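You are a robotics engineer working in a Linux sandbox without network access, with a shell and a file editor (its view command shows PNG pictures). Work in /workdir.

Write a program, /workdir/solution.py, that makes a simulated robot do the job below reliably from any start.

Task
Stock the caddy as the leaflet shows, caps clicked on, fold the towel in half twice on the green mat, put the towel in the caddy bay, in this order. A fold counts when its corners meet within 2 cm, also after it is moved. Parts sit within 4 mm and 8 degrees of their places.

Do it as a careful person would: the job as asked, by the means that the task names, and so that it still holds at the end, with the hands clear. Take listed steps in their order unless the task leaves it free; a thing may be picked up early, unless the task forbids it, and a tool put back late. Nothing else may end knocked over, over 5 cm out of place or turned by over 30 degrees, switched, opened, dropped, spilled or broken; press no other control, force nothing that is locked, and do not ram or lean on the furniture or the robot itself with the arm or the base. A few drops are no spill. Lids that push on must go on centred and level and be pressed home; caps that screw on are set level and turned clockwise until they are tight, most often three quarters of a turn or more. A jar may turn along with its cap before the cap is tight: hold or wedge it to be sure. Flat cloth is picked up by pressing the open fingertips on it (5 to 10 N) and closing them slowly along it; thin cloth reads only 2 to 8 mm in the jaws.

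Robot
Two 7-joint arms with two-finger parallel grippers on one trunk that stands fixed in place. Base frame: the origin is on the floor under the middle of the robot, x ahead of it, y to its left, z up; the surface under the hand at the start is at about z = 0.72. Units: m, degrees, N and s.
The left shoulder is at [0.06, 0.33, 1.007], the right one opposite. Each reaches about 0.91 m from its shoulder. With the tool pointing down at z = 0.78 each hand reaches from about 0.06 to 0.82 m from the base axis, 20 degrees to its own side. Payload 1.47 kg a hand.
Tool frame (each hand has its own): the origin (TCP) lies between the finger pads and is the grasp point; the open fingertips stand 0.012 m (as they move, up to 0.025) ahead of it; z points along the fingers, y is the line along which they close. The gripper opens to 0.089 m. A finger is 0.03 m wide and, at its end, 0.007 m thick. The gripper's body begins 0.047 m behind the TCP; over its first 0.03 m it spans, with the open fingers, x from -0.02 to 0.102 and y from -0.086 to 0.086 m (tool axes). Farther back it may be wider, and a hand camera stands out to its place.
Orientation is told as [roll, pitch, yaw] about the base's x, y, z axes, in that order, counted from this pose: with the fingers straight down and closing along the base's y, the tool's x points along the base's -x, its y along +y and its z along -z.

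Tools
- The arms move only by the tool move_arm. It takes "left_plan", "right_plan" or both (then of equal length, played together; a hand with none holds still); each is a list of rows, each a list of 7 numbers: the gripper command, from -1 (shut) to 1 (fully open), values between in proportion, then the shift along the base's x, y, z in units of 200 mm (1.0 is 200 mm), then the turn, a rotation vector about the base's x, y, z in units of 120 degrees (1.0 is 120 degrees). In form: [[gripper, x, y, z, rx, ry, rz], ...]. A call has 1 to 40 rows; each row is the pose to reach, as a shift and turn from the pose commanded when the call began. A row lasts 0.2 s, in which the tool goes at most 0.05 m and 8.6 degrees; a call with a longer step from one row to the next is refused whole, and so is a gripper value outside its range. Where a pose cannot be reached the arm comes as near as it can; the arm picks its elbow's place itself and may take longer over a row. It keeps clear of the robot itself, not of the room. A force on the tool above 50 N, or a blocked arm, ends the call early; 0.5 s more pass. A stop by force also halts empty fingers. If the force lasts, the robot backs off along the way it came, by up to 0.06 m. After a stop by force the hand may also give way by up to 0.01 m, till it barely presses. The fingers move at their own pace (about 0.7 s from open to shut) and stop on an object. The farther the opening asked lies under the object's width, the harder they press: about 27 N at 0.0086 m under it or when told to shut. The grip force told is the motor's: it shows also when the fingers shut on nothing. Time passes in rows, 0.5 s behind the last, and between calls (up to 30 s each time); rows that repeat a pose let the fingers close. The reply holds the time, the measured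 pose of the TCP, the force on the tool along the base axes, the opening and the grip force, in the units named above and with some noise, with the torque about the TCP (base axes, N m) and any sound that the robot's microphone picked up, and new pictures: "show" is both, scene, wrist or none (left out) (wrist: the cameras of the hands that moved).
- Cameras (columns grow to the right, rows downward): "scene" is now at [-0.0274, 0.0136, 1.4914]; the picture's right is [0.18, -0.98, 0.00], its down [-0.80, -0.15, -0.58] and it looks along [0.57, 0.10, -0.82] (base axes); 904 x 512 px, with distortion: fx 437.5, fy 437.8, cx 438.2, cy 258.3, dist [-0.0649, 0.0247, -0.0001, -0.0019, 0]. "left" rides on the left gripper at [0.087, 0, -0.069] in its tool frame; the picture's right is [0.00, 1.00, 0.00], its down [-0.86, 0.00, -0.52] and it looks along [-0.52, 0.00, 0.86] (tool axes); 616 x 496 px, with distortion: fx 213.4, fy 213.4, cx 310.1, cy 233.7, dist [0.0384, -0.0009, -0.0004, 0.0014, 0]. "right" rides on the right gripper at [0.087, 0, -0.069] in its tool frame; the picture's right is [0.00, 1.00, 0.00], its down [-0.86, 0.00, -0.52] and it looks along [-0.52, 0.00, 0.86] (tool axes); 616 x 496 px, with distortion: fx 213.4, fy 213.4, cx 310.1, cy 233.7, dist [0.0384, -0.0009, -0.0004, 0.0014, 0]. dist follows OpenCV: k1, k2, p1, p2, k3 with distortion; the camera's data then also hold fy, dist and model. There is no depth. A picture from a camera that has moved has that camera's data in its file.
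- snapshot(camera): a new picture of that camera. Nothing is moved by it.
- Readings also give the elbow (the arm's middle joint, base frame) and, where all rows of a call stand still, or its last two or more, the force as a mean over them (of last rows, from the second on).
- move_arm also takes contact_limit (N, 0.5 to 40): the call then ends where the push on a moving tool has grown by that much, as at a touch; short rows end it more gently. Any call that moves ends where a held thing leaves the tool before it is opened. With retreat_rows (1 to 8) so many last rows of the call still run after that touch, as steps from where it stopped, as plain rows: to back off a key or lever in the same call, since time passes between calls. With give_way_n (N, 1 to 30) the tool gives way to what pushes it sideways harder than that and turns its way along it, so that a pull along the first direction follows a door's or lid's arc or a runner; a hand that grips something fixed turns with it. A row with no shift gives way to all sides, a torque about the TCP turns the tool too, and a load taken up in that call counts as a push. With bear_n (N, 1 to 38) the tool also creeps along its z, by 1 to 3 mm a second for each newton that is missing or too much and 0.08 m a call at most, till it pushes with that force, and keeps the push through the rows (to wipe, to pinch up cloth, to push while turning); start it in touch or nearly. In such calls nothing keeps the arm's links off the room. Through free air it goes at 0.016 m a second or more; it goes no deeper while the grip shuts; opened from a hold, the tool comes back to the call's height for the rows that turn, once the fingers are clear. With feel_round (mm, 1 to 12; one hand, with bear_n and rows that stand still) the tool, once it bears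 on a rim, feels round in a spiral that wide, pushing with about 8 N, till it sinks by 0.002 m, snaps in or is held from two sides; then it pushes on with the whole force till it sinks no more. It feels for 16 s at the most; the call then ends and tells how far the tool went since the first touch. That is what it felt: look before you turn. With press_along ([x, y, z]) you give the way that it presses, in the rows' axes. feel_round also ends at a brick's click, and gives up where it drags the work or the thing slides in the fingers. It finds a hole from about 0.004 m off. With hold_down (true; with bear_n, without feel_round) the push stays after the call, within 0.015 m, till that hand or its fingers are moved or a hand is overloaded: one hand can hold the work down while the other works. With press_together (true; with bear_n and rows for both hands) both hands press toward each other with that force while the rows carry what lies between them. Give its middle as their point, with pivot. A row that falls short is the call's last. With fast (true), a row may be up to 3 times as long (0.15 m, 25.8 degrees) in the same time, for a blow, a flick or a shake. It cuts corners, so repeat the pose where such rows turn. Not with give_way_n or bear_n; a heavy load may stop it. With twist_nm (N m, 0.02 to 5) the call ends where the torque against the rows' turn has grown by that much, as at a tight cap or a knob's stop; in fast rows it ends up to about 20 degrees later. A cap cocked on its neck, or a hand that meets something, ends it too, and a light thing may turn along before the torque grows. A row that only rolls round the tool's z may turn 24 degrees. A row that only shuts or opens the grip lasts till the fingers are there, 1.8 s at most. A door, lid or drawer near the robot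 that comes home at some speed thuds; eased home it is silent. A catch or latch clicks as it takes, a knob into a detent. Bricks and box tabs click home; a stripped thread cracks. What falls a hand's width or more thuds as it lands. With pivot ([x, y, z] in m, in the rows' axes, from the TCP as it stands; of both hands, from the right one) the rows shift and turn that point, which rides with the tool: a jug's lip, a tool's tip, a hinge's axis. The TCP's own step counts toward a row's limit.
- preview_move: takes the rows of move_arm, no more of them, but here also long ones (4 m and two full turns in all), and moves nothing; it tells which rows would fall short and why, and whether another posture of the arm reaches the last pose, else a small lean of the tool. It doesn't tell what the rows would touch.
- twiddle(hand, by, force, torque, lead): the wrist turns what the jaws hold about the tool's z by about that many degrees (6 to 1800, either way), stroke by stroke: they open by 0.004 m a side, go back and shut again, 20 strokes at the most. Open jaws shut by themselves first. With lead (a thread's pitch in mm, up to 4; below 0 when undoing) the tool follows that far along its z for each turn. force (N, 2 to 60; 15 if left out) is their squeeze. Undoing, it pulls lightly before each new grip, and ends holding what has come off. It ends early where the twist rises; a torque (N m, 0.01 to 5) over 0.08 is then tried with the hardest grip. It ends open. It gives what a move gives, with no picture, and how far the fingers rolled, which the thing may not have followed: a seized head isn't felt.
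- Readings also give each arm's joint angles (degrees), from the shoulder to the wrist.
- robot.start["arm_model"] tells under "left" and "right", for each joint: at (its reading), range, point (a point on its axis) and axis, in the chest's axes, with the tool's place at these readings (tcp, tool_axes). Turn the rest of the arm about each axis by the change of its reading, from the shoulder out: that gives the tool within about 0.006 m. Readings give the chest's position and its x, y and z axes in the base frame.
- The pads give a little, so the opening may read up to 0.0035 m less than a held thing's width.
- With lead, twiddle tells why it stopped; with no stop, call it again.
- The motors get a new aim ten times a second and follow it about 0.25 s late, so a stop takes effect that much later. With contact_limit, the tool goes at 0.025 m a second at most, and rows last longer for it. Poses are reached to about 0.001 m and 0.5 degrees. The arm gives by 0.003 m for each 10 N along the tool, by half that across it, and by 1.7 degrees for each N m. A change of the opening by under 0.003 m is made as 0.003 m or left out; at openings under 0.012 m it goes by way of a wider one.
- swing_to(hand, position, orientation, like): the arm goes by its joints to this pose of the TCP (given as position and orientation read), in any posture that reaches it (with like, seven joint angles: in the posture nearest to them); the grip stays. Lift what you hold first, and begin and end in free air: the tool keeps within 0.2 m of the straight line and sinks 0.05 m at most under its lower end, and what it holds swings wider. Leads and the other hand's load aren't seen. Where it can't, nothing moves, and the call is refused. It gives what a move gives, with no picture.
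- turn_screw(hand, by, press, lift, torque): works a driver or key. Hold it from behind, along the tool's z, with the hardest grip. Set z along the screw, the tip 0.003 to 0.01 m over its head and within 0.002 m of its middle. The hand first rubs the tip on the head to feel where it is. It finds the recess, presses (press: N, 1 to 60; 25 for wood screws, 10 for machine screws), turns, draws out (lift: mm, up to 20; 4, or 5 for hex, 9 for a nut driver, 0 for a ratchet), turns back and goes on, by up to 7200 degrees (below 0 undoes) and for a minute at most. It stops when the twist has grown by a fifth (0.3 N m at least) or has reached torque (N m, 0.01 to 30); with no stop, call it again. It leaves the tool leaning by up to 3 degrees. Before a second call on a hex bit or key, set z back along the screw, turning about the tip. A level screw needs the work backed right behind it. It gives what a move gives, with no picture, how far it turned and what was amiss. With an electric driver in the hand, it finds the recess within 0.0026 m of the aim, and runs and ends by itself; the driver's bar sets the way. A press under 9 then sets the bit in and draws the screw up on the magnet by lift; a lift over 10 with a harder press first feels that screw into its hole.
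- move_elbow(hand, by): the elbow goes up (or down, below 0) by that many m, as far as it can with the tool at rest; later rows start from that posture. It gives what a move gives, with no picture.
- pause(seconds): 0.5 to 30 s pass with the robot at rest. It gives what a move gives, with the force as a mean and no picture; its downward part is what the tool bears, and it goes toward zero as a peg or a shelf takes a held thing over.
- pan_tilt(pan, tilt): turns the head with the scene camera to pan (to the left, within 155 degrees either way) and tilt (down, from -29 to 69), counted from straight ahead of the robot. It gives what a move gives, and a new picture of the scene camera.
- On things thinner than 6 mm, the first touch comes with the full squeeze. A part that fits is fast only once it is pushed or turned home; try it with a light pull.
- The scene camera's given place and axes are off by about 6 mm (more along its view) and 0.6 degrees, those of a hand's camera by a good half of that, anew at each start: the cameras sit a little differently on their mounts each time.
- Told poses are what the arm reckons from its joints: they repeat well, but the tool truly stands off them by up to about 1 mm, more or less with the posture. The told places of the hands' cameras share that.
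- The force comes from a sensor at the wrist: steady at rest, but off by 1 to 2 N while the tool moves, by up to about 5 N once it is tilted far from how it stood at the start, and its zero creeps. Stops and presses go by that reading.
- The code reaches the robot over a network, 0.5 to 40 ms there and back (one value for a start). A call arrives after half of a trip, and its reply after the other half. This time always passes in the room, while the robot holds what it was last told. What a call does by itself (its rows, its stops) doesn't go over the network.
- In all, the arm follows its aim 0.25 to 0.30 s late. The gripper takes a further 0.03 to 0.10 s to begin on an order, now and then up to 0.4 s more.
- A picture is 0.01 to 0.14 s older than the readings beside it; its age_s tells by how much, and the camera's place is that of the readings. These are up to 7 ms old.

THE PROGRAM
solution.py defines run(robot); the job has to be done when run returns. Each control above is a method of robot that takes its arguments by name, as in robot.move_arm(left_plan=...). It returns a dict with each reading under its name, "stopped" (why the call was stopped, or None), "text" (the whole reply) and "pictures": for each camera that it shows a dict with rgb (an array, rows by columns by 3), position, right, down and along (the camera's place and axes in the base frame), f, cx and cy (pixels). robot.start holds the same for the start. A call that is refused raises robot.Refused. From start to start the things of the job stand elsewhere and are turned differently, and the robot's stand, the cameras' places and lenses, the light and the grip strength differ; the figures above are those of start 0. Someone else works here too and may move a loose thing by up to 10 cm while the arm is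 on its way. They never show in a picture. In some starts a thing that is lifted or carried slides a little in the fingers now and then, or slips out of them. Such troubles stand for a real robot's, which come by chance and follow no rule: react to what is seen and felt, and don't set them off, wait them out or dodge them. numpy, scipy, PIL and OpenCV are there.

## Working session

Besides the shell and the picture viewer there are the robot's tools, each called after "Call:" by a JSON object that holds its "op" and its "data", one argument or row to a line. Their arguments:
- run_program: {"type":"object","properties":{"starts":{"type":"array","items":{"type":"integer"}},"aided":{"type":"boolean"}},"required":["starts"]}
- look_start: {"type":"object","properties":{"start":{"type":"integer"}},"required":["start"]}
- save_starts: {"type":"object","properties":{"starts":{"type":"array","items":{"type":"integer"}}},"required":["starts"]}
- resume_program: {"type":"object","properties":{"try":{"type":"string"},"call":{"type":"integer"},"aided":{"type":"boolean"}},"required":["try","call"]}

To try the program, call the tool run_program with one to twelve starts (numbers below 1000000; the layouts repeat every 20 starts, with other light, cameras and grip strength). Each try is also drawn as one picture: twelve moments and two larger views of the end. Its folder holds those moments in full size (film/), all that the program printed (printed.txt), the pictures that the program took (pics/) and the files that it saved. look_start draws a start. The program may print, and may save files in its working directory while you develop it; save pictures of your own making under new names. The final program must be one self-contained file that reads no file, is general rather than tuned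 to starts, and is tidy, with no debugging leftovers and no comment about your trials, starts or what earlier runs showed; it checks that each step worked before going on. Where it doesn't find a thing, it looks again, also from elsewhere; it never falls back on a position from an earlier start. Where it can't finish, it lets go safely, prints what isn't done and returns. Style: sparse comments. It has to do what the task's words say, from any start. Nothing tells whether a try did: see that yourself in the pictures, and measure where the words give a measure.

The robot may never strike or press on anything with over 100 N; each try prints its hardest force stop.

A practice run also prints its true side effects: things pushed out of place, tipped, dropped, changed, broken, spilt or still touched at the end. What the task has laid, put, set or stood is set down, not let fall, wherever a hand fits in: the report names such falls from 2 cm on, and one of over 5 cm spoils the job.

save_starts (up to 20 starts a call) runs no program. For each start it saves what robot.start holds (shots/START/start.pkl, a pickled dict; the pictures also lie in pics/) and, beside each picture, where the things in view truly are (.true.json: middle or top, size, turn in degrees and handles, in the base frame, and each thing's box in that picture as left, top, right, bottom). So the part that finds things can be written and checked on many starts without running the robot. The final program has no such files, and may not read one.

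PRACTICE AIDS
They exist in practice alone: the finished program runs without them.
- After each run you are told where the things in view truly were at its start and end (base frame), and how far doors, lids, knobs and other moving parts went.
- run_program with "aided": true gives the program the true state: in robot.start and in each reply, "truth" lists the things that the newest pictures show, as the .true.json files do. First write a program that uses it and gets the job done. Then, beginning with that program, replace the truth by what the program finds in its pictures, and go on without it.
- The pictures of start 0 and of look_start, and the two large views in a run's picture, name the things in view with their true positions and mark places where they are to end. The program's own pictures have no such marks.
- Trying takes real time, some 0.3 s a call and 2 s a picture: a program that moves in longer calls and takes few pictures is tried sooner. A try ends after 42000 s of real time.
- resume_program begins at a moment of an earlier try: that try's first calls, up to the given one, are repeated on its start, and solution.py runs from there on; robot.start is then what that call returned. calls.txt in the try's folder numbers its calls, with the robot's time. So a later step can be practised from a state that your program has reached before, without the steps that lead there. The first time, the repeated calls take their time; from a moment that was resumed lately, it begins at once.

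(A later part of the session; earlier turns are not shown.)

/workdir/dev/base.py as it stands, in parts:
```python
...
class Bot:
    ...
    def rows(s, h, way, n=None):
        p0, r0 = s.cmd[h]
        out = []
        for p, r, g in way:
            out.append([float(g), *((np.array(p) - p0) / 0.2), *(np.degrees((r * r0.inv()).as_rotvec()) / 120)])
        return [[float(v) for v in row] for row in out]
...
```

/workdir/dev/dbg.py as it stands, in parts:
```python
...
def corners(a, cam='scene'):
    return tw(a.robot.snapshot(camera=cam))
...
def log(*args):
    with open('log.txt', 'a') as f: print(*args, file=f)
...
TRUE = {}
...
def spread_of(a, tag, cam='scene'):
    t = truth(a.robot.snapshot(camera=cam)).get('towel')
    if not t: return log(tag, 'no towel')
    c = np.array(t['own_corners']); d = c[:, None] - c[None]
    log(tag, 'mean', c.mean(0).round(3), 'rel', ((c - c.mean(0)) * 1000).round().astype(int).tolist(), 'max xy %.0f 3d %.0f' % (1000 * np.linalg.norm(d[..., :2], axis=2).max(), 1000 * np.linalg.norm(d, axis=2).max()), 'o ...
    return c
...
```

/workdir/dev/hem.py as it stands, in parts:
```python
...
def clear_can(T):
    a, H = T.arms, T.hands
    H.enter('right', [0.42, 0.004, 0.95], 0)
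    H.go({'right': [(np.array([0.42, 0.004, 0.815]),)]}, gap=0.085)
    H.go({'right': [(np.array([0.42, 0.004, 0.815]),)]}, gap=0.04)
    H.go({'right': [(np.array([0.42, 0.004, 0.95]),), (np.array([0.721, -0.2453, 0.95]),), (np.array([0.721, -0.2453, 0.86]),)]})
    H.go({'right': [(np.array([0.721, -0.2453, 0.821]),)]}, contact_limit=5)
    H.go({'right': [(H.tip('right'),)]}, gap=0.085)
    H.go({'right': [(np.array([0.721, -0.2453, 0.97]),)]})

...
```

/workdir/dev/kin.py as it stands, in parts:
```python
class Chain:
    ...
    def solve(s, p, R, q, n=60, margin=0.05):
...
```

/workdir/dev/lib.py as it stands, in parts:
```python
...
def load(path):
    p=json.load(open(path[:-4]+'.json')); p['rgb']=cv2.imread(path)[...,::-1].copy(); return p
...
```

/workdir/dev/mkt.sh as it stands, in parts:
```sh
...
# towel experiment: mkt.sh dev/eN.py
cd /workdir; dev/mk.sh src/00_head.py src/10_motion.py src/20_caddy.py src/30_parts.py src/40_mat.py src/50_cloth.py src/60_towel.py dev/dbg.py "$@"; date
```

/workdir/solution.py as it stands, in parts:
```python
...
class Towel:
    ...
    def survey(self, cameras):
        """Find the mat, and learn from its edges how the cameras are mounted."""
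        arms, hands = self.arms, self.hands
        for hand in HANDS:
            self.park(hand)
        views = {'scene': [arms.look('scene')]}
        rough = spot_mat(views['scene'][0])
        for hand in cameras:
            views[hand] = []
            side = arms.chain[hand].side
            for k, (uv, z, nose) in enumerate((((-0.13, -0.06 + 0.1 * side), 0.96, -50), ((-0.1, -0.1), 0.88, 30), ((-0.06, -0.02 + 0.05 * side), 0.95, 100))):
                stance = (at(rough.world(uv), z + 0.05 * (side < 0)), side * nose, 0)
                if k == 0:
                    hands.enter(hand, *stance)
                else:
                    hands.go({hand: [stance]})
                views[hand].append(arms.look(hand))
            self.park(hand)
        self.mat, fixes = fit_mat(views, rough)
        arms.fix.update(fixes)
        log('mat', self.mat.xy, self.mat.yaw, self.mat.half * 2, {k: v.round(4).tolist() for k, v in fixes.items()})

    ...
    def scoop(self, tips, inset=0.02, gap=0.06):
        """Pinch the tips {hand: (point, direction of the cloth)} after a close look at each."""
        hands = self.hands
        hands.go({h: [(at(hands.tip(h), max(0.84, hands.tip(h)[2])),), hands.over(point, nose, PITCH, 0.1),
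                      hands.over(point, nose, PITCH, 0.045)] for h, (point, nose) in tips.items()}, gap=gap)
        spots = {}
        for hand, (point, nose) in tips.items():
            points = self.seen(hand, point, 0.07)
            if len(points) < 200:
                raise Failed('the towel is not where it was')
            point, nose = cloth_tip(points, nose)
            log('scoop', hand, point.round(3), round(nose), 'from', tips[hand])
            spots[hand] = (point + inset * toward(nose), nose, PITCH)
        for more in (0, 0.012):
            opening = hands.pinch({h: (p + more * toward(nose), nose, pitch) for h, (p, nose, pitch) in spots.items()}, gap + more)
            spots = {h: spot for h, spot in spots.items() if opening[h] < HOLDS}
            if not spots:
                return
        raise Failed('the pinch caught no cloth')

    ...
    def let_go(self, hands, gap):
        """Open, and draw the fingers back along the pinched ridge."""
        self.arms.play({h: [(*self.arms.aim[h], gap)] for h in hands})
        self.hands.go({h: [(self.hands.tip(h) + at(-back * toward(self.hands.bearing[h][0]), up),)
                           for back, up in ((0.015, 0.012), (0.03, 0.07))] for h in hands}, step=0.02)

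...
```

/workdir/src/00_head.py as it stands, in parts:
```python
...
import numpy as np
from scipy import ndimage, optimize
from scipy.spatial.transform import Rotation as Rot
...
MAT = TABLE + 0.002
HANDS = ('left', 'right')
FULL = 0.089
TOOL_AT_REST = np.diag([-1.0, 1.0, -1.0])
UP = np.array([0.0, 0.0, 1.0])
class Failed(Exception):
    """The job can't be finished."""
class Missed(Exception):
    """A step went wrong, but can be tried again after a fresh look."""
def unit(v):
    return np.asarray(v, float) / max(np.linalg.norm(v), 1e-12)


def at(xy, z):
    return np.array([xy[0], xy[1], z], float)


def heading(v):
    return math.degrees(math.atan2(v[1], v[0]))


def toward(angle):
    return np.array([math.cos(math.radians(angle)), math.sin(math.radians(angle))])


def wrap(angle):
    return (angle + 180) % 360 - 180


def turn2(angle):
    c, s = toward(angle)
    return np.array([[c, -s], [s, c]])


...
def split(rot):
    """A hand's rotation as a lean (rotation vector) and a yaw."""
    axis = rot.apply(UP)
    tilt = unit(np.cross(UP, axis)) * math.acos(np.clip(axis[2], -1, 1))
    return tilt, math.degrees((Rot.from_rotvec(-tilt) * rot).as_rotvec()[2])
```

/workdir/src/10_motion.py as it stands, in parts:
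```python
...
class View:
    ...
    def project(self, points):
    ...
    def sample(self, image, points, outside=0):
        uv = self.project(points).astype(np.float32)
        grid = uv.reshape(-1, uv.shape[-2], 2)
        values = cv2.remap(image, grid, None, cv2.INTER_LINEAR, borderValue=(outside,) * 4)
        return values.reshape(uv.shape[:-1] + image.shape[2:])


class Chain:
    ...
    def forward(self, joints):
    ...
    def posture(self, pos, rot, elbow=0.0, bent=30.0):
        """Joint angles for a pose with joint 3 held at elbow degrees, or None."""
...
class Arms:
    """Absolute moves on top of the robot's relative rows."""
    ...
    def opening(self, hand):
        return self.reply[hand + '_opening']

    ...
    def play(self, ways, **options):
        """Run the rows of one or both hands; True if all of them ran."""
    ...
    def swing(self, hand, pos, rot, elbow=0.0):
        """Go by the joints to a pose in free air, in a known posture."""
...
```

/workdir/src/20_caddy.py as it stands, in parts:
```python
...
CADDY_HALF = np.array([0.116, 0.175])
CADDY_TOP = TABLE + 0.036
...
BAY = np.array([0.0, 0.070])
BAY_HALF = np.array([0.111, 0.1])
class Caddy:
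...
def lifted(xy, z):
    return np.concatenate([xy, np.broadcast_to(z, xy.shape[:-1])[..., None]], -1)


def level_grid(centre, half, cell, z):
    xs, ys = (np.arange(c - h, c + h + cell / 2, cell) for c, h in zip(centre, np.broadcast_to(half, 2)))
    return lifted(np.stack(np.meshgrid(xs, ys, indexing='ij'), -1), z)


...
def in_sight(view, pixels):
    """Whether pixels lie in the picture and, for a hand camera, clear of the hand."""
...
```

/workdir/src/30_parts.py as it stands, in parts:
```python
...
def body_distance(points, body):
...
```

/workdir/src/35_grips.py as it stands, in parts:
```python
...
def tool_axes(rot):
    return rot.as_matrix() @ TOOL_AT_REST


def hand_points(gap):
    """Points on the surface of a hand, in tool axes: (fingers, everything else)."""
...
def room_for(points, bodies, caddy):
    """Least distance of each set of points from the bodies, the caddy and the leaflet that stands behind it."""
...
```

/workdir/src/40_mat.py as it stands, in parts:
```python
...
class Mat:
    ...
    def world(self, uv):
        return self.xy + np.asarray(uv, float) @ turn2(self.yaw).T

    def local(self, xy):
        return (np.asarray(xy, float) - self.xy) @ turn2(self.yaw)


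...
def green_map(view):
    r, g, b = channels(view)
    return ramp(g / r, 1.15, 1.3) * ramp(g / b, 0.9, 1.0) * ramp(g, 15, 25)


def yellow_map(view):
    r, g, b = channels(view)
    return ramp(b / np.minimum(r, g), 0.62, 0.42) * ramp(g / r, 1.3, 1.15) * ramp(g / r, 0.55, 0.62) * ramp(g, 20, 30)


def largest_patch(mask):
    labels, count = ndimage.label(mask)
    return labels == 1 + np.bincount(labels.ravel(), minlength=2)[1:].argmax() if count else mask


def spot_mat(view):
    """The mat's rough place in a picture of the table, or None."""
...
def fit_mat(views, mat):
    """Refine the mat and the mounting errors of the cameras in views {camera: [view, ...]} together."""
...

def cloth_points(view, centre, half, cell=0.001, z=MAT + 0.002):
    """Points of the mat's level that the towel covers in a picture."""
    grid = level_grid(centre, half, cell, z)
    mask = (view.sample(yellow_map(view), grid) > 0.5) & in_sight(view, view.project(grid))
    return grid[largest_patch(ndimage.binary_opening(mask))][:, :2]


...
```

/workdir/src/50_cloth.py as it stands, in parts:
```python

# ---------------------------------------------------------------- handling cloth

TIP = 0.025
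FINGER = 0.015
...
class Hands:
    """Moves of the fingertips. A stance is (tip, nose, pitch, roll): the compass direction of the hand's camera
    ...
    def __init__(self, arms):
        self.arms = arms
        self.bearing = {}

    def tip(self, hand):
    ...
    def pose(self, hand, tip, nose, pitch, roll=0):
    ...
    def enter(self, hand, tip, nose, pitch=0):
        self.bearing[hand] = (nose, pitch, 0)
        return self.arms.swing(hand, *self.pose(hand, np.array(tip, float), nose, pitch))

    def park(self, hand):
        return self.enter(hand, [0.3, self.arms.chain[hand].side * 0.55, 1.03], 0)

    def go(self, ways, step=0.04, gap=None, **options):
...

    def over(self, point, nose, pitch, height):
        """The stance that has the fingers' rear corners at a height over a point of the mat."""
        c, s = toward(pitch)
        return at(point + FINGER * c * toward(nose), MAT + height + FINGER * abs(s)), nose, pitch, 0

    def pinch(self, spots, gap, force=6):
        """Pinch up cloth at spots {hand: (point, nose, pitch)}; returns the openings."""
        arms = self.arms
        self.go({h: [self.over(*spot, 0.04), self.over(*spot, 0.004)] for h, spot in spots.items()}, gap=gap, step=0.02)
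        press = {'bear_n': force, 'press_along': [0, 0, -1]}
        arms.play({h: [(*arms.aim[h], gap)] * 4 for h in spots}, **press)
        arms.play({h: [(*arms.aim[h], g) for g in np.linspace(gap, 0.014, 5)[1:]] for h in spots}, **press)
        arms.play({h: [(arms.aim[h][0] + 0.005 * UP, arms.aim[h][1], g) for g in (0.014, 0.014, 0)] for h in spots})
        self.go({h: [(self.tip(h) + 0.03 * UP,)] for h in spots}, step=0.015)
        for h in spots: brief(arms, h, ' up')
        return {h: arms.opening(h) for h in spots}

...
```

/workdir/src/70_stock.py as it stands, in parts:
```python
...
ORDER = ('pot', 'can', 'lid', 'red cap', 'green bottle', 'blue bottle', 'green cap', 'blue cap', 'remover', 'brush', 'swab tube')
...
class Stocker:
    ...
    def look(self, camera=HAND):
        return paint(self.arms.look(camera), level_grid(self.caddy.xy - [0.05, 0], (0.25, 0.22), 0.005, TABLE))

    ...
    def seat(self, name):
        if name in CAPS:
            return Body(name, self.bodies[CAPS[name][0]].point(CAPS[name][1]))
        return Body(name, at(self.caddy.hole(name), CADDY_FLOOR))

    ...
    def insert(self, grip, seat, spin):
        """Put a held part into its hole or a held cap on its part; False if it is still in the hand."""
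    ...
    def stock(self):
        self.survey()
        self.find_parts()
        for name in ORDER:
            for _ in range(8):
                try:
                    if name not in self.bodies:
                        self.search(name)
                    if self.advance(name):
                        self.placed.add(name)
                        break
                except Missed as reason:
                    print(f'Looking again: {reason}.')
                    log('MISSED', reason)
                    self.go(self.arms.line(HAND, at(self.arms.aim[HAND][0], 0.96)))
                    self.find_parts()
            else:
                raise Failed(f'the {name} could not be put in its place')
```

```bash
cd /workdir && mkdir -p old && cp src/40_mat.py src/50_cloth.py src/60_towel.py old/ && python3 - <<'E'
s=open('src/40_mat.py').read()
s=s[:s.index('def cloth_points')]+'''def towel_in(view, centre, half, cell, z=MAT + 0.002):
    grid = level_grid(centre, half, cell, z)
    mask = (view.sample(yellow_map(view), grid) > 0.5) & in_sight(view, view.project(grid))
    return Outline(grid[largest_patch(ndimage.binary_opening(mask))][:, :2], cell, view.pos - z * UP)


class Outline:
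    """The points of a level that the towel covers, as seen from eye (with its height over that level)."""

    def __init__(self, points, cell, eye):
        if len(points) * cell ** 2 < 2e-4:
            raise Missed('the towel is not where it was')
        self.points, self.cell, self.eye = points, cell, eye
        self.area = len(points) * cell ** 2

    def near(self, point, radius):
        return self.points[np.linalg.norm(self.points - point, axis=1) < radius]

    def angle(self, tip):
        """The angle that the cloth fills round a point."""
        return 360 * len(self.near(tip, 0.04)) * self.cell ** 2 / (math.pi * 0.04 ** 2)

    def tip(self, inward):
        """The outermost point against a compass direction, and the direction in which the cloth lies from it."""
        points = self.points
        for _ in range(2):
            depth = points @ toward(inward)
            tip = points[depth < depth.min() + 0.004].mean(0)
            tip += toward(inward) * (depth.min() - tip @ toward(inward))
            points = self.near(tip, 0.045)
            inward += np.clip(wrap(heading(points.mean(0) - tip) - inward), -20, 20) if len(points) else 0
        return tip, inward

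    def quad(self, axis, thick):
        """The figure of four straight edges that fits a towel so thick, lying roughly along a compass direction."""
        axis += (cv2.minAreaRect(self.points.astype(np.float32))[2] - axis + 45) % 90 - 45
        lines = []
        for normal in (axis + turn for turn in (0, 90, 180, 270)):
            out, along = (self.points @ turn2(normal)).T
            bins = np.linspace(*(along.min() + np.ptp(along) * np.array([0.12, 0.88])), 13)
            rim = [out[(along >= a) & (along < b)].max(initial=out.min()) for a, b in zip(bins, bins[1:])]
            slope, offset = stats.siegelslopes(rim, (bins[1:] + bins[:-1]) / 2)
            offset -= thick * max(0, offset + slope * bins[6] - self.eye[:2] @ toward(normal)) / self.eye[2]
            lines.append((*(toward(normal) - np.clip(slope, -0.5, 0.5) * toward(normal + 90)),
                          offset + (slope - np.clip(slope, -0.5, 0.5)) * bins[6]))
        return Quad(np.array([np.linalg.solve(both[:, :2], both[:, 2]) for both in np.stack([lines, np.roll(lines, -1, 0)], 1)]), self)


class Quad:
    """Corners in the order front left, back left, back right, front right; the front is along the axis."""

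    def __init__(self, corners, outline):
        self.corners, self.outline = corners, outline
        self.sides = np.linalg.norm(corners - np.roll(corners, -1, 0), axis=1)
        self.front, self.back = corners[[0, 3]], corners[[1, 2]]
        self.axis = heading(self.front.mean(0) - self.back.mean(0))

    def fits(self, length, width, less, more):
        """Whether it is a rectangle of about that size, filled to its corners."""
        errors = self.sides - [length, width, length, width]
        skew = np.ptp(np.linalg.norm(self.corners[:2] - self.corners[2:], axis=1))
        gaps = [np.linalg.norm(self.outline.points - corner, axis=1).min() for corner in self.corners]
        filled = self.outline.area / max(cv2.contourArea(self.corners.astype(np.float32)), 1e-6)
        log('   quad', self.corners.round(3).tolist(), 'sides', self.sides.round(3), 'skew %.3f' % skew, 'gaps', np.round(gaps, 3), 'filled %.3f' % filled)
        return errors.min() > -less and errors.max() < more and skew < 0.03 and max(gaps) < 0.025 and abs(filled - 1.02) < 0.08
'''
open('src/40_mat.py','w').write(s)
s=open('src/00_head.py').read()
s=s.replace("from scipy import ndimage, optimize","from scipy import ndimage, optimize, stats")
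open('src/00_head.py','w').write(s)
s=open('src/50_cloth.py').read()
s=s[:s.index('    def over(')].rstrip()+'\n'
s=s.replace('''        self.bearing = {}
''','''        self.bearing, self.parked = {}, set()
''').replace('''        self.bearing[hand] = (nose, pitch, 0)
        return self.arms.swing(hand, *self.pose(hand, np.array(tip, float), nose, pitch))

    def park(self, hand):
        return self.enter(hand, [0.3, self.arms.chain[hand].side * 0.55, 1.03], 0)
''','''        arrived = self.arms.swing(hand, *self.pose(hand, np.array(tip, float), nose, pitch))
        if arrived:
            self.bearing[hand] = (nose, pitch, 0)
            self.parked.discard(hand)
        return arrived

    def park(self, hand):
        if hand not in self.parked and self.enter(hand, [0.3, SIDES[hand] * 0.55, 1.03], 0):
            self.parked.add(hand)
        return hand in self.parked
''').replace("# ---------------------------------------------------------------- handling cloth","# ---------------------------------------------------------------- fingertip moves")
open('src/50_cloth.py','w').write(s)
s=open('src/00_head.py').read()
s=s.replace("HANDS = ('left', 'right')\n","HANDS = ('left', 'right')\nSIDES = {'left': 1, 'right': -1}\n")
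open('src/00_head.py','w').write(s)
E
cat > src/60_towel.py <<'E'


# ---------------------------------------------------------------- the towel

LONG, SHORT = 0.36, 0.3
HOLDS = 0.0012
HIGH = 0.98
PITCH = 25
HEM = 0.045
# Compass directions of the spread towel's length and of the first crease, chosen to suit the arms' reach.
SPREAD, CREASE = -15, 120
FOLD = 1
# How two hands stand on a line from the right to the left one: each nose's turn from that line, and the pitch.
FACING = ((-180, PITCH), (0, PITCH))
HANGING = ((-180, 0), (0, 0))
AHEAD = ((-135, PITCH), (-45, PITCH))
STEEP = ((-135, 0), (-45, 0))
IN_LINE = ((0, 0), (0, 45))
APART = ((0, -15), (0, 20))
IN_BAY = ((0, -25), (0, 0))


def over(point, height, nose, pitch, roll=0):
    """The stance that has the fingers' lowest corners at a height over the mat."""
    return at(point, MAT + height + FINGER * abs(toward(pitch)[1])), nose, pitch, roll


def pair(middle, height, line, span, form, roll=0):
    return {hand: over(middle + side * toward(line) * span / 2, height, line + turn, pitch, roll)
            for (hand, side), (turn, pitch) in zip(SIDES.items(), form)}


class Towel:
    def __init__(self, arms, hands, caddy, bodies):
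        self.arms, self.hands, self.caddy, self.bodies = arms, hands, caddy, bodies
        self.mat, self.holding = None, set()
        self.folds, self.smoothed = 0, 0

    def go(self, ways, **options):
        arms, hands = self.arms, self.hands
        hands.go(ways, **options)
        if any(arms.opening(hand) < HOLDS for hand in self.holding):
            raise Missed('the towel slipped out')
        if 'contact_limit' not in options and any(np.linalg.norm(hands.tip(h) - way[-1][0]) > 0.015 for h, way in ways.items()):
            raise Missed('a hand did not get there')

    def both(self, stances, **options):
        self.go({hand: [stance[hand] for stance in stances] for hand in HANDS}, **options)

    def enter(self, stances):
        for hand, (tip, nose, pitch, _) in stances.items():
            if not self.hands.enter(hand, at(tip, HIGH), nose, pitch):
                raise Missed('a hand did not get there')

    def held(self):
        """The middle, direction and length of the line between the fingertips."""
        left, right = (self.hands.tip(hand)[:2] for hand in HANDS)
        return (left + right) / 2, heading(left - right), np.linalg.norm(left - right)

    def withdraw(self, which=HANDS):
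        hands = self.hands
        busy = [hand for hand in which if hand not in hands.parked]
        if busy:
            hands.go({hand: [(at(hands.tip(hand), max(HIGH, hands.tip(hand)[2])),)] for hand in busy})
        for hand in busy[::-1] * 2:
            hands.park(hand)

    def survey(self):
        """Find the mat, and learn from its edges how the cameras are mounted."""
        arms, hands = self.arms, self.hands
        for turn in (0, 20, -20):
            if turn:
                arms.robot.pan_tilt(pan=10 + turn, tilt=55)
            views = {'scene': [arms.look('scene')]}
            rough = spot_mat(views['scene'][0])
            if rough:
                break
        else:
            raise Failed('the mat was not found')
        for hand, side in SIDES.items():
            stances = [(at(rough.world(uv), z), side * nose, 0) for uv, z, nose in (
                ((-0.13, 0.1 * side - 0.04), HIGH, -50), ((-0.1, -0.06), 0.92, 30), ((-0.06, 0.05 * side - 0.02), HIGH, 100))]
            if hands.enter(hand, *stances[0]):
                views[hand] = [arms.look(hand)]
                for stance in stances[1:]:
                    hands.go({hand: [stance]})
                    views[hand].append(arms.look(hand))
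            self.withdraw()
        self.mat, fixes = fit_mat(views, rough)
        arms.fix.update(fixes)
        log('mat', self.mat.xy.round(4), round(self.mat.yaw, 2), (self.mat.half * 2).round(4), {k: v.round(4).tolist() for k, v in fixes.items()})

    def outline(self):
        return towel_in(self.arms.look('scene'), self.mat.world([0, -0.12]), (0.3, 0.36), 0.002)

    def unmoved(self, outline):
        """Make sure that no mat shows where the towel was."""
        view = self.arms.look('scene')
        shift = 0.008 * np.array([toward(angle) for angle in range(0, 360, 90)])
        bare = (view.sample(green_map(view), lifted(outline.points[::7, None] + shift, MAT)) > 0.5).all(1)
        if bare.mean() > 0.01:
            raise Missed('the towel was moved')

    def pinch(self, stances, gap, anchor=np.zeros(2)):
        """Pinch up the cloth under the stances; with an anchor direction, the finger on that side stands still."""
        arms = self.arms
        press = {'bear_n': 5.5, 'press_along': [0, 0, -1]}
        self.go({hand: [stance] for hand, stance in stances.items()}, gap=gap, step=0.02)
        arms.play({hand: [(*arms.aim[hand], gap)] * 5 for hand in stances}, **press)
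        arms.play({hand: [(arms.aim[hand][0] + at(anchor * (gap - rest) / 2, 0), arms.aim[hand][1], rest)
                          for rest in np.linspace(gap, 0.015, 10)[1:]] for hand in stances}, **press)
        arms.play({hand: [(arms.aim[hand][0] + 0.005 * UP, arms.aim[hand][1], rest) for rest in (0.015, 0.015, 0)]
                   for hand in stances})
        self.hands.go({hand: [(self.hands.tip(hand) + 0.02 * UP,)] for hand in stances}, step=0.015)
        self.holding |= {hand for hand in stances if arms.opening(hand) >= HOLDS}
        log('   pinch', arms.reply['time_s'], {h: arms.opening(h) for h in stances})
        if not self.holding >= set(stances):
            raise Missed('the fingers caught no cloth')

    def let_go(self, which, gap=0.04):
        """Open, and draw the fingers back along the pinched ridge."""
        hands = self.hands
        self.holding -= set(which)
        self.arms.play({hand: [(*self.arms.aim[hand], gap)] for hand in which})
        hands.go({hand: [(hands.tip(hand) + at(-back * toward(hands.bearing[hand][0]), up),)
                         for back, up in ((0.015, 0.012), (0.03, 0.07))] for hand in which}, step=0.02)

    def put_down(self):
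        """Lay on the mat whatever the hands still hold."""
        hands = self.hands
        self.holding = {hand for hand in self.holding if self.arms.opening(hand) >= HOLDS}
        self.withdraw([hand for hand in HANDS if hand not in self.holding])
        if self.holding:
            tips = {hand: hands.tip(hand) for hand in self.holding}
            middle = np.mean(list(tips.values()), 0)
            shift = self.mat.world(np.clip(self.mat.local(middle[:2]), -0.13, 0.13)) - middle[:2]
            if np.linalg.norm(shift) > 0.03:
                hands.go({hand: [(at(tip, 1.05),), (at(tip[:2] + shift, 1.05),)] for hand, tip in tips.items()})
            for z, options in ((min(middle[2], MAT + 0.08), {}), (MAT + 0.025, {'contact_limit': 6})):
                hands.go({hand: [(at(hands.tip(hand), z),)] for hand in tips}, **options)
            self.let_go(list(tips))

    # Spreading

    def stance_at(self, hand, tip, height, inset=0.02):
        point, nose = tip
        outward = heading(point - self.arms.chain[hand].shoulder[:2])
        nose = outward + np.clip(wrap(nose - outward), -135, 135)
        return over(point + (inset + FINGER) * toward(nose), height, nose, PITCH)

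    def scoop(self, hand, tip):
        """Pinch a tip of the towel, (point, direction of the cloth), after a close look."""
        if hand in self.hands.parked:
            self.enter({hand: self.stance_at(hand, tip, 0)})
        self.go({hand: [self.stance_at(hand, tip, height, 0) for height in (0.12, 0.05)]}, gap=0.06)
        seen = towel_in(self.arms.look(hand), tip[0], 0.045, 0.001).tip(tip[1])
        log('  scoop', hand, seen[0].round(3), round(seen[1]), 'from', tip[0].round(3), round(tip[1]), nearest(seen[0]))
        if np.linalg.norm(seen[0] - tip[0]) > 0.04:
            raise Missed('the towel is not where it was')
        self.go({hand: [self.stance_at(hand, seen, 0.04)]})
        self.pinch({hand: self.stance_at(hand, seen, 0.004)}, 0.06)

    def loose_tip(self, outline):
        """The sharpest tip of the heap that the left hand has room to take."""
        def cost(tip):
            pos, rot = self.hands.pose('left', *self.stance_at('left', tip, 0.01))
            room = room_for(pos + np.vstack(hand_points(0.06)) @ tool_axes(rot).T, self.bodies, self.caddy)
            return abs(outline.angle(tip[0]) - 80) + 0.2 * abs(wrap(tip[1])) + 1000 * (room < 0.015)

        return min((outline.tip(inward) for inward in range(-120, 121, 15)), key=cost)

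    def trail(self):
        """Let the towel hang from the left hand, and draw it out on the mat; returns the tip that hung lowest."""
        hands, mat = self.hands, self.mat
        start, way = mat.world([-0.21, -0.19]), toward(48)
        self.go({'left': [(at(hands.tip('left'), HIGH), hands.bearing['left'][0], 0), over(start, 0.47, -120, 0)]})
        corners(self.arms)
        self.go({'left': [over(start + s * way, height, -120, 0) for s, height in ((0.04, 0.42), (0.48, 0.15))]}, step=0.03)
        return towel_in(self.arms.look('scene'), start + 0.2 * way, 0.2, 0.002).tip(48)

    def stretch(self, middle, height, line, span, form, limit):
        """Draw the hands apart until the cloth between them is taut; returns the span that leaves it just slack."""
        self.both([pair(middle, height, line, span + 0.1, form)], step=0.005, contact_limit=limit)
        log('   span', round(self.held()[2], 3), [self.arms.opening(h) for h in HANDS])
        return self.held()[2] - 0.002 * limit

    def open_out(self, outline):
        """Get two opposite corners by letting the towel hang, from these the ends of a short edge, and lay it out."""
        hands, mat = self.hands, self.mat
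        tip = self.loose_tip(outline)
        for last in (False, False, True):
            self.scoop('left', tip)
            tip = self.trail()
            log('  tail', round(np.linalg.norm(tip[0] - hands.tip('left')[:2]), 3), round(tip[1]))
            if last or np.linalg.norm(tip[0] - hands.tip('left')[:2]) > 0.29:
                break
            self.put_down()
            self.go({'left': [(at(hands.tip('left'), MAT + 0.15),)]})
            tip = self.outline().tip(48)
        self.scoop('right', tip)

        end, way = mat.world([0.04, 0]), toward(-30)
        middle, line, span = self.held()
        self.both([pair(middle, 0.17, line, span, HANGING), pair(end - 0.26 * way, 0.28, 60, span, HANGING)])
        span = self.stretch(end - 0.26 * way, 0.28, 60, span, HANGING, 3)
        corners(self.arms)
        self.both([pair(end - s * way, height, 60, span, HANGING) for s, height in
                   ((0.28, 0.24), (0.24, 0.2), (0.14, 0.15), (0.06, 0.09), (0, 0.018))], step=0.03)
        self.let_go(['left'])
        self.go({'left': [(at(hands.tip('left'), MAT + 0.18),)]})
        self.scoop('left', self.outline().tip(0))

        start, way = mat.world([-0.205, 0.04]), toward(SPREAD)
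        middle, line, span = self.held()
        span = min(span, 0.24)
        self.both([pair(middle, 0.2, line, span, STEEP), pair(start, 0.39, SPREAD + 90, span, STEEP)])
        span = self.stretch(start, 0.39, SPREAD + 90, span, STEEP, 2)
        corners(self.arms)
        self.both([pair(start + s * way, height, SPREAD + 90, span, STEEP) for s, height in
                   ((-0.03, 0.35), (0.01, 0.3), (0.09, 0.245), (0.19, 0.165), (0.29, 0.07), (0.335, 0.018))], step=0.03)
        self.let_go(HANDS)

    def free_edge(self, outline):
        """The two corners next to the robot if they are the ends of a short edge that lies open, else None."""
        tips = {hand: outline.tip(SPREAD - 45 * side) for hand, side in SIDES.items()}
        length = np.linalg.norm(tips['left'][0] - tips['right'][0])
        log('   edge', round(length, 3), [round(outline.angle(t[0])) for t in tips.values()], 'area %.2f' % (outline.area / LONG / SHORT))
        square = all(abs(outline.angle(point) - 95) < 30 for point, _ in tips.values())
        return tips if square and abs(length - SHORT + 0.008) < 0.022 and outline.area > 0.55 * LONG * SHORT else None

    def smooth(self, tips):
        """Lift the towel by its near corners, and lay it out again toward the robot."""
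        for hand in HANDS[::-1]:
            self.scoop(hand, tips[hand])
        end, way = self.mat.world([-0.195, 0.035]), toward(SPREAD)
        middle, line, span = self.held()
        self.both([pair(middle + 0.08 * way, 0.17, line, span, AHEAD), pair(end + 0.33 * way, 0.38, SPREAD + 90, span, AHEAD)], step=0.03)
        span = self.stretch(end + 0.33 * way, 0.38, SPREAD + 90, span, AHEAD, 1.5)
        corners(self.arms)
        self.both([pair(end + s * way, height, SPREAD + 90, span, AHEAD) for s, height in
                   ((0.35, 0.34), (0.32, 0.295), (0.24, 0.235), (0.14, 0.155), (0.04, 0.06), (0, 0.01))], step=0.03)
        self.let_go(HANDS, 0.03)

    # Folding

    def fold_once(self, quad):
        """Pinch the middles of the long edges, so that the halves hang together, and lay them down."""
        true, other = (quad.front, quad.back) if self.smoothed else (quad.back, quad.front)
        left, right = (corner + unit(far - corner) * LONG / 2 for corner, far in zip(true, other))
        middle, line, span = (left + right) / 2, heading(left - right), np.linalg.norm(left - right) - 0.014 - 2 * FINGER
        self.enter(pair(middle, 0, line, span + 0.06, FACING))
        self.both([pair(middle, 0.04, line, span, FACING)], gap=0.05)
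        self.unmoved(quad.outline)
        self.pinch(pair(middle, 0.004, line, span, FACING), 0.05)
        way = toward(CREASE + 90)
        start = self.mat.world([-0.06, -0.015]) - 0.11 * way
        self.both([pair(middle, 0.115, line, span, FACING), pair(start - 0.015 * way, 0.2, CREASE, span, FACING)], step=0.03)
        span = self.stretch(start - 0.015 * way, 0.2, CREASE, span, FACING, 1.5)
        corners(self.arms)
        self.both([pair(start + s * way, height, CREASE, span, FACING) for s, height in
                   ((0, 0.154), (0.03, 0.129), (0.165, 0.019), (0.175, 0.007))], step=0.02)
        self.let_go(HANDS, 0.022)

    def hem(self, quad, edge, inward, form, roll):
        """Gather an edge (left end, right end) with both hands; the cloth lies to its left for inward 1, else to its right."""
        line = heading(edge[0] - edge[1])
        way = inward * toward(line + 90)
        left, right = (end - side * toward(line) * (0.012 + FINGER * toward(pitch)[0])
                       for end, side, (_, pitch) in zip(edge, SIDES.values(), form))
        middle, span = (left + right) / 2 + (HEM - 0.03) * way, np.linalg.norm(left - right)
        self.enter(pair(middle, 0, line, span + 0.1, form))
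        self.both([pair(middle, 0.04, line, span, form, inward * roll)], gap=0.06)
        self.unmoved(quad.outline)
        self.pinch(pair(middle, 0.004, line, span, form, inward * roll), 0.06, way)

    def comb(self, middle, height, line, span, form, way):
        """Open, and stroke the gathered edge flat."""
        self.holding = set()
        self.arms.play({hand: [(*self.arms.aim[hand], 0.04)] for hand in HANDS})
        self.both([pair(middle + s * way, height + up, line, span, form) for s, up in ((0, 0.004), (0.08, 0))], step=0.01)
        self.both([pair(middle + 0.08 * way, height + 0.04, line, span, form)])

    def pat(self, middle, line, span, form):
        arms = self.arms
        self.both([pair(middle, height, line, span, form) for height in (0.06, 0.015)], gap=0, step=0.02)
        arms.play({hand: [(*arms.aim[hand], 0)] * 12 for hand in HANDS}, bear_n=18, press_along=[0, 0, -1])
        self.both([pair(middle, 0.06, line, span, form)], step=0.02)

    def fold_twice(self, quad):
        """Lay one end of the strip over onto the other."""
        edge, goal = (quad.back[::-1], quad.front[::-1])[::FOLD]
        self.hem(quad, edge, FOLD, IN_LINE, 5)
        middle, line, span = self.held()
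        turned = heading(goal[0] - goal[1])
        way = FOLD * toward(turned + 90)
        end = goal.mean(0) + (middle - edge.mean(0)) @ toward(line) * toward(turned) - (HEM + 0.007) * way
        radius = np.linalg.norm(end - middle) / 2
        self.both([pair(middle + (end - middle) * (1 - toward(angle)[0]) / 2, 0.015 + 0.85 * radius * toward(angle)[1],
                        line + (turned - line) * angle / 180, span, IN_LINE) for angle in range(30, 180, 20)], step=0.02)
        spread_of(self.arms, 'placed', 'right')
        self.comb(end, 0.015, turned, span, IN_LINE, way)
        spread_of(self.arms, 'combed', 'right')
        self.pat(goal.mean(0) - 0.016 * way, turned, span + 0.015, IN_LINE)

    def carry(self, quad):
        """Take the folded towel by its crease and lay it in the bay, the same side up."""
        edge = (quad.back[::-1], quad.front[::-1])[::FOLD][0]
        self.hem(quad, edge, FOLD, APART, 10)
        middle, line, span = self.held()
        bay = self.caddy.world(BAY)
        across = 90 + (self.caddy.yaw + 90) % 180 - 90
        way = FOLD * toward(across - 90)
        self.both([pair(middle + s * FOLD * toward(line + 90), height, line, span, APART) for s, height in ((0.03, 0.1), (0.05, 0.2))]
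                  + [pair(bay - 0.085 * way + s * toward(across), height, across, span, IN_BAY) for s, height in ((0.1, 0.2), (0, 0.17))], step=0.03)
        spread_of(self.arms, 'hang')
        self.both([pair(bay + s * way, height, across, span, IN_BAY) for s, height in
                   ((-0.1, 0.135), (-0.075, 0.112), (-0.03, 0.07), (0.005, 0.03), (0.025, 0.02))], step=0.015)
        spread_of(self.arms, 'laid', 'right')
        self.holding = set()
        self.arms.play({hand: [(*self.arms.aim[hand], 0.024)] for hand in HANDS})
        self.both([pair(bay + s * way, height, across, span, IN_BAY) for s, height in ((0.07, 0.02), (0.07, 0.06))], step=0.01)
        spread_of(self.arms, 'combed', 'right')
        self.both([pair(bay, 0.26, across, span + 0.04, IN_BAY)])

    def advance(self):
        """Do what the towel needs next; True once it is in the bay."""
        outline = self.outline()
        strip, flat = outline.quad(CREASE, 0.004 * self.folds), outline.quad(SPREAD, 0)
        log('STEP', self.arms.reply['time_s'], 'folds', self.folds, 'smoothed', self.smoothed)
        folded(self.folds)
        if self.folds == 2 and strip.fits(SHORT / 2, LONG / 2, 0.02, 0.025):
            self.carry(strip)
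            return True
        if self.folds == 1 and strip.fits(SHORT, LONG / 2, 0.018, 0.018):
            self.fold_twice(strip)
            self.folds = 2
            return False
        self.folds = 0
        if flat.fits(LONG, SHORT, 0.018, 0.015):
            self.fold_once(flat)
            self.folds, self.smoothed = 1, 0
        elif self.smoothed < 2 and self.free_edge(outline):
            self.smoothed += 1
            self.smooth(self.free_edge(outline))
        else:
            self.smoothed = 0
            self.open_out(outline)
        return False

    def stow(self):
        self.survey()
        for _ in range(ROUNDS):
            try:
                if self.advance():
                    return self.withdraw()
            except (Missed, self.arms.robot.Refused) as reason:
                print(f'Looking again: {reason}.')
                log('MISSED', self.arms.reply['time_s'], reason)
                self.put_down()
            self.withdraw()
        raise Failed('the towel could not be folded and laid in the bay')


ROUNDS = 9
E
cat >> dev/dbg.py <<'E'

def own():
    t = TRUE.get('towel')
    return np.array(t['own_corners']) if t else None
def nearest(p):
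    c = own()
    if c is None: return ''
    d = np.linalg.norm(c[:, :2] - p, axis=1); return f'true corner {d.argmin()} at {1000 * d.min():.0f} z {c[d.argmin(), 2]}'
def folded(folds):
    c = own()
    if c is None: return
    d = 1000 * np.linalg.norm(c[:, None] - c[None], axis=2)
    log('   true', c.round(3).tolist(), 'open', TRUE['towel']['lies_open'], 'top', TRUE['towel']['top_z'], 'DIST', np.sort(d[np.triu_indices(4, 1)]).round().astype(int).tolist())
def stocked(caddy):
    s = Stocker.__new__(Stocker); s.caddy, s.bodies = caddy, {}
    for n in ORDER: s.bodies[n] = s.seat(n)
    return list(s.bodies.values())
E
cat > dev/harness.py <<'E'
# kinematic clearances of the towel steps in all layouts: harness.py [NAME=value ...] [layouts]
import sys; sys.path.insert(0,'/workdir/dev')
from lib import *
from scipy.spatial import cKDTree
for n in 'log corners spread_of folded brief'.split(): globals()[n]=lambda *a,**k: None
nearest=lambda p:''
args=[a for a in sys.argv[1:] if '=' not in a]
for a in sys.argv[1:]:
    if '=' in a: exec(a)
L=pickle.load(open('/workdir/tmp/layouts.pkl','rb'))
S=pickle.load(open('/workdir/shots/0/start.pkl','rb'))
class Robot:
    class Refused(Exception): pass
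    def __init__(s): s.start=S; s.r=dict(S,stopped=None); s.rows=[]; s.taut=None
    def state(s): return {h:(np.array(s.r[h+'_position']),Rot.from_euler('xyz',s.r[h+'_orientation'],degrees=True),s.r[h+'_opening']) for h in HANDS}
    def snapshot(s,camera): return {'pictures':{camera:S['pictures'][camera]}}
    def swing_to(s,hand,position,orientation,like=None):
        s.r=dict(s.r,text=''); s.r[hand+'_position']=position; s.r[hand+'_orientation']=orientation; s.rows.append(s.state()); s.r['time_s']+=3; return s.r
    def move_arm(s,**kw):
        s0=s.state(); n=max(len(kw.get(h+'_plan',[])) for h in HANDS); s.r=dict(s.r,text='',stopped=None); s.r['time_s']+=0.5+0.2*n
        for h in HANDS:
            if h+'_plan' in kw:
                P=np.array(kw[h+'_plan']); assert 1<=len(P)<=40 and np.abs(P[:,0]).max()<=1
                Q=np.vstack([np.zeros(7),P]); assert np.linalg.norm(np.diff(Q[:,1:4],axis=0),axis=1).max()<=0.25001
                R=Rot.from_rotvec(np.radians(Q[:,4:]*120)); assert np.degrees((R[1:]*R[:-1].inv()).magnitude()).max()<=8.6
        for i in range(n):
            for h in HANDS:
                if h+'_plan' in kw:
                    p=np.array(kw[h+'_plan'][i])
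                    s.r[h+'_position']=(s0[h][0]+p[1:4]*0.2).tolist()
                    s.r[h+'_orientation']=(Rot.from_rotvec(np.radians(p[4:]*120))*s0[h][1]).as_euler('xyz',degrees=True).tolist()
                    s.r[h+'_opening']=max(0.003,(p[0]+1)/2*0.089)
            if i%2==0 or i==n-1: s.rows.append(s.state())
            if 'contact_limit' in kw and 'left_plan' in kw and 'right_plan' in kw and s.taut:
                st=s.state(); tips=[st[h][0]-st[h][1].apply(UP)*TIP for h in HANDS]
                if np.linalg.norm(tips[0]-tips[1])>s.taut[0]: s.taut.pop(0); s.r['stopped']='x'; break
        return s.r
def rect(c,size,yaw):
    g=level_grid((0,0),np.array(size)/2,0.002,0)[...,:2].reshape(-1,2)
    return Outline(np.array(c)+g@turn2(yaw).T,0.002,np.array([0,0,.77]))
def wedge(tip,nose):
    return rect(tip+0.05*2**.5*toward(nose),(.1,.1),nose+45)
def judge(A,rows,bodies,caddy):
    worst=dict(hand=1,arm=1,part=1,caddy=1,j7=0,j4=180,ik=0,j6=0,tiltl=0,tiltr=0)
    for st in rows:
        sk,cl={},{}
        for h,(pos,rot,gap) in st.items():
            j=A.chain[h].posture(pos,rot,0,bent=10)
            cl[h]=pos+np.vstack(hand_points(gap))@tool_axes(rot).T
            worst['tilt'+h[0]]=max(worst['tilt'+h[0]],math.degrees(np.linalg.norm(split(rot)[0])))
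            if j is None: worst['ik']+=1; continue
            p=A.chain[h].forward(np.radians(j))[2]; pts=[p[0],p[3],p[4],p[6],pos+rot.apply(UP)*0.12]
            sk[h]=np.vstack([np.linspace(a,b,10) for a,b in zip(pts,pts[1:])])
            worst['j7']=max(worst['j7'],abs(j[6])); worst['j4']=min(worst['j4'],j[3]); worst['j6']=max(worst['j6'],abs(j[5]-40))
            full=np.vstack([cl[h]]); worst['part']=min(worst['part'],*(body_distance(full,b).min() for b in bodies),*(body_distance(sk[h],b).min()-0.06 for b in bodies))
            uv=caddy.local(full[:,:2]); outside=np.linalg.norm(np.maximum(np.abs(uv)-CADDY_HALF,0),axis=-1); inside=np.clip((BAY_HALF-np.abs(uv-BAY)).min(-1),0,1)
            worst['caddy']=min(worst['caddy'],np.hypot(outside+inside,np.maximum(full[:,2]-CADDY_TOP,0)).min())
        worst['hand']=min(worst['hand'],cKDTree(cl['left']).query(cl['right'])[0].min())
        if len(sk)==2: worst['arm']=min(worst['arm'],cKDTree(sk['left']).query(sk['right'])[0].min())
    return worst
def show(k,name,w,t):
    print(f"{k:2d} {name:7s} t{t:3.0f}",' '.join(f"{n} {v*1000:4.0f}" for n,v in w.items() if n in('hand','arm','part','caddy')),' '.join(f"{n} {v:3.0f}" for n,v in w.items() if n not in('hand','arm','part','caddy')))
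STEPS=globals().get('STEPS','open,smooth,once,twice,carry').split(',')
for k in [int(a) for a in args] or (0,2,6,9,10,14,17):
    r=Robot(); A=Arms(r); H=Hands(A); caddy=Caddy(*L[k]['caddy'])
    s=Stocker.__new__(Stocker); s.caddy,s.bodies=caddy,{}
    for n in ORDER: s.bodies[n]=s.seat(n)
    bodies=list(s.bodies.values())
    T=Towel(A,H,caddy,bodies); m=T.mat=Mat(*L[k]['mat'],0,.46,.40); T.unmoved=lambda o:None
    for h in HANDS: H.park(h)
    def towel_in(view,centre,half,cell,z=0):
        if cell==0.001: return wedge(centre,H.bearing[LAST][0])
        return QUEUE.pop(0)()
    _s=Towel.scoop
    def scoop(hand,tip):
        globals()['LAST']=hand; _s(T,hand,tip)
    T.scoop=scoop
    def apex():
        a=H.tip('right')[:2]; return wedge(a+.172*toward(60)+.21*toward(150),-24)
    sc=m.world(globals().get('STRIP',[-0.06,-0.015]))
    for name,taut,queue,f in (('open',[.43,.25],[lambda:wedge(H.tip('left')[:2]-.34*toward(48),48),apex],lambda:T.open_out(rect(m.world([-.03,0]),(.2,.2),45))),
        ('smooth',[.25],[],lambda:T.smooth(T.free_edge(rect(m.world([-.04,-.005]),(.36,.3),SPREAD)))),
        ('once',[.26],[],lambda:T.fold_once(rect(m.world([-.04,-.005]),(.36,.3),SPREAD).quad(SPREAD,0))),
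        ('twice',[],[],lambda:T.fold_twice(rect(sc,(.3,.18),CREASE).quad(CREASE,0))),
        ('carry',[],[],lambda:T.carry(rect(sc+FOLD*.075*toward(CREASE),(.15,.18),CREASE).quad(CREASE,0)))):
        if name not in STEPS: continue
        r.rows=[]; r.taut=taut; QUEUE=queue; t0=r.r['time_s']
        try: f(); T.withdraw()
        except Missed as e: print('MISSED',e); T.holding=set(); T.withdraw()
        show(k,name,judge(A,r.rows,bodies,caddy),r.r['time_s']-t0)
E
time python3 dev/harness.py
```

```text
Traceback (most recent call last):
  File "/workdir/dev/harness.py", line 88, in <module>
    try: f(); T.withdraw()
         ~^^
  File "/workdir/dev/harness.py", line 81, in <lambda>
    for name,taut,queue,f in (('open',[.43,.25],[lambda:wedge(H.tip('left')[:2]-.34*toward(48),48),apex],lambda:T.open_out(rect(m.world([-.03,0]),(.2,.2),45))),
                                                                                                                ~~~~~~~~~~^^^^^^^^^^^^^^^^^^^^^^^^^^^^^^^^^^^^
  File "/workdir/src/60_towel.py", line 192, in open_out
    self.scoop('left', tip)
    ~~~~~~~~~~^^^^^^^^^^^^^
  File "/workdir/dev/harness.py", line 76, in scoop
    globals()['LAST']=hand; _s(T,hand,tip)
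                            ~~^^^^^^^^^^^^
  File "/workdir/src/60_towel.py", line 157, in scoop
    log('  scoop', hand, seen[0].round(3), round(seen[1]), 'from', tip[0].round(3), round(tip[1]), nearest(seen[0]))
    ^^^
NameError: name 'log' is not defined

real	0m0.754s
user	0m0.755s
sys	0m0.088s
```

```bash
cd /workdir && sed -i "s|^from lib import \*|exec(open('/workdir/dev/lib.py').read())|" dev/harness.py && time python3 dev/harness.py
```

```text
 0 open    t 77 hand   56 arm  172 part  159 caddy    0 j7 159 j4  51 ik   0 j6  65 tiltl  25 tiltr  25
 0 smooth  t 45 hand  144 arm  218 part  293 caddy  158 j7 136 j4  54 ik   0 j6  44 tiltl  28 tiltr  37
 0 once    t 33 hand  125 arm  364 part  160 caddy   22 j7 143 j4  48 ik   0 j6  55 tiltl  25 tiltr  48
 0 twice   t 35 hand   85 arm  166 part  180 caddy    7 j7 139 j4  45 ik   0 j6  40 tiltl   5 tiltr  46
 0 carry   t 35 hand   25 arm  160 part   -1 caddy   15 j7  92 j4  57 ik   0 j6  54 tiltl  25 tiltr  27
 2 open    t 76 hand   51 arm  208 part  191 caddy    0 j7 149 j4  54 ik   0 j6  64 tiltl  25 tiltr  25
 2 smooth  t 45 hand  144 arm  286 part  314 caddy  175 j7 134 j4  54 ik   0 j6  45 tiltl  26 tiltr  25
 2 once    t 33 hand  120 arm  359 part  190 caddy   44 j7 138 j4  55 ik   0 j6  48 tiltl  25 tiltr  36
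 2 twice   t 35 hand   85 arm  201 part  212 caddy   25 j7 165 j4  67 ik   0 j6  75 tiltl   5 tiltr  45
 2 carry   t 35 hand   24 arm  182 part    2 caddy   15 j7 107 j4  58 ik   0 j6  51 tiltl  25 tiltr  22
 6 open    t 77 hand   51 arm  232 part  170 caddy    0 j7 134 j4  44 ik   2 j6  71 tiltl  25 tiltr  25
 6 smooth  t 45 hand  144 arm  327 part  297 caddy  161 j7 120 j4  57 ik   0 j6  40 tiltl  39 tiltr  33
 6 once    t 33 hand  121 arm  360 part  176 caddy   30 j7 125 j4  54 ik   0 j6  51 tiltl  25 tiltr  40
 6 twice   t 35 hand   66 arm  222 part  196 caddy    8 j7 124 j4  58 ik   0 j6  72 tiltl  20 tiltr  45
 6 carry   t 35 hand   23 arm  181 part    6 caddy   10 j7 115 j4  41 ik   0 j6  50 tiltl  42 tiltr  22
 9 open    t 76 hand   51 arm  203 part    4 caddy    6 j7 150 j4  52 ik   0 j6  64 tiltl  25 tiltr  25
 9 smooth  t 45 hand  144 arm  279 part  160 caddy  175 j7 134 j4  54 ik   0 j6  45 tiltl  26 tiltr  27
 9 once    t 33 hand  120 arm  359 part   15 caddy   44 j7 139 j4  55 ik   0 j6  48 tiltl  25 tiltr  37
 9 twice   t 35 hand   85 arm  198 part   39 caddy   24 j7 164 j4  68 ik   0 j6  74 tiltl   5 tiltr  45
 9 carry   t 36 hand   26 arm  182 part  -18 caddy   12 j7 115 j4  50 ik   0 j6  52 tiltl  33 tiltr  22
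10 open    t 77 hand   63 arm  224 part  159 caddy    0 j7 149 j4  51 ik   1 j6  65 tiltl  25 tiltr  25
10 smooth  t 45 hand  144 arm  322 part  299 caddy  170 j7 125 j4  54 ik   0 j6  40 tiltl  39 tiltr  47
10 once    t 33 hand  126 arm  365 part  172 caddy   37 j7 133 j4  32 ik   0 j6  59 tiltl  25 tiltr  58
10 twice   t 35 hand   85 arm  184 part  200 caddy   25 j7 131 j4  52 ik   0 j6  60 tiltl  13 tiltr  45
10 carry   t 35 hand   28 arm  170 part    3 caddy   13 j7  99 j4  50 ik   0 j6  53 tiltl  35 tiltr  27
14 open    t 77 hand   51 arm  232 part  231 caddy   38 j7 137 j4  55 ik   1 j6  70 tiltl  25 tiltr  25
14 smooth  t 45 hand  144 arm  326 part  347 caddy  205 j7 125 j4  57 ik   0 j6  40 tiltl  33 tiltr  27
14 once    t 33 hand  120 arm  359 part  232 caddy   73 j7 129 j4  56 ik   0 j6  46 tiltl  25 tiltr  35
14 twice   t 35 hand   84 arm  223 part  254 caddy   44 j7 132 j4  57 ik   0 j6  76 tiltl  12 tiltr  45
14 carry   t 35 hand   24 arm  181 part    3 caddy    9 j7 119 j4  40 ik   0 j6  60 tiltl  42 tiltr  22
17 open    t 76 hand   51 arm  232 part  180 caddy    0 j7 131 j4  51 ik   0 j6  71 tiltl  25 tiltr  25
17 smooth  t 45 hand  144 arm  331 part  305 caddy  167 j7 122 j4  56 ik   0 j6  40 tiltl  25 tiltr  25
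17 once    t 33 hand  120 arm  359 part  177 caddy   32 j7 129 j4  56 ik   0 j6  40 tiltl  25 tiltr  26
17 twice   t 35 hand   85 arm  232 part  199 caddy   20 j7 151 j4  56 ik   0 j6  87 tiltl   6 tiltr  45
17 carry   t 35 hand   25 arm  183 part    2 caddy   11 j7 118 j4  50 ik   0 j6  51 tiltl  34 tiltr  22
real	0m17.550s
user	0m17.668s
sys	0m0.072s
```

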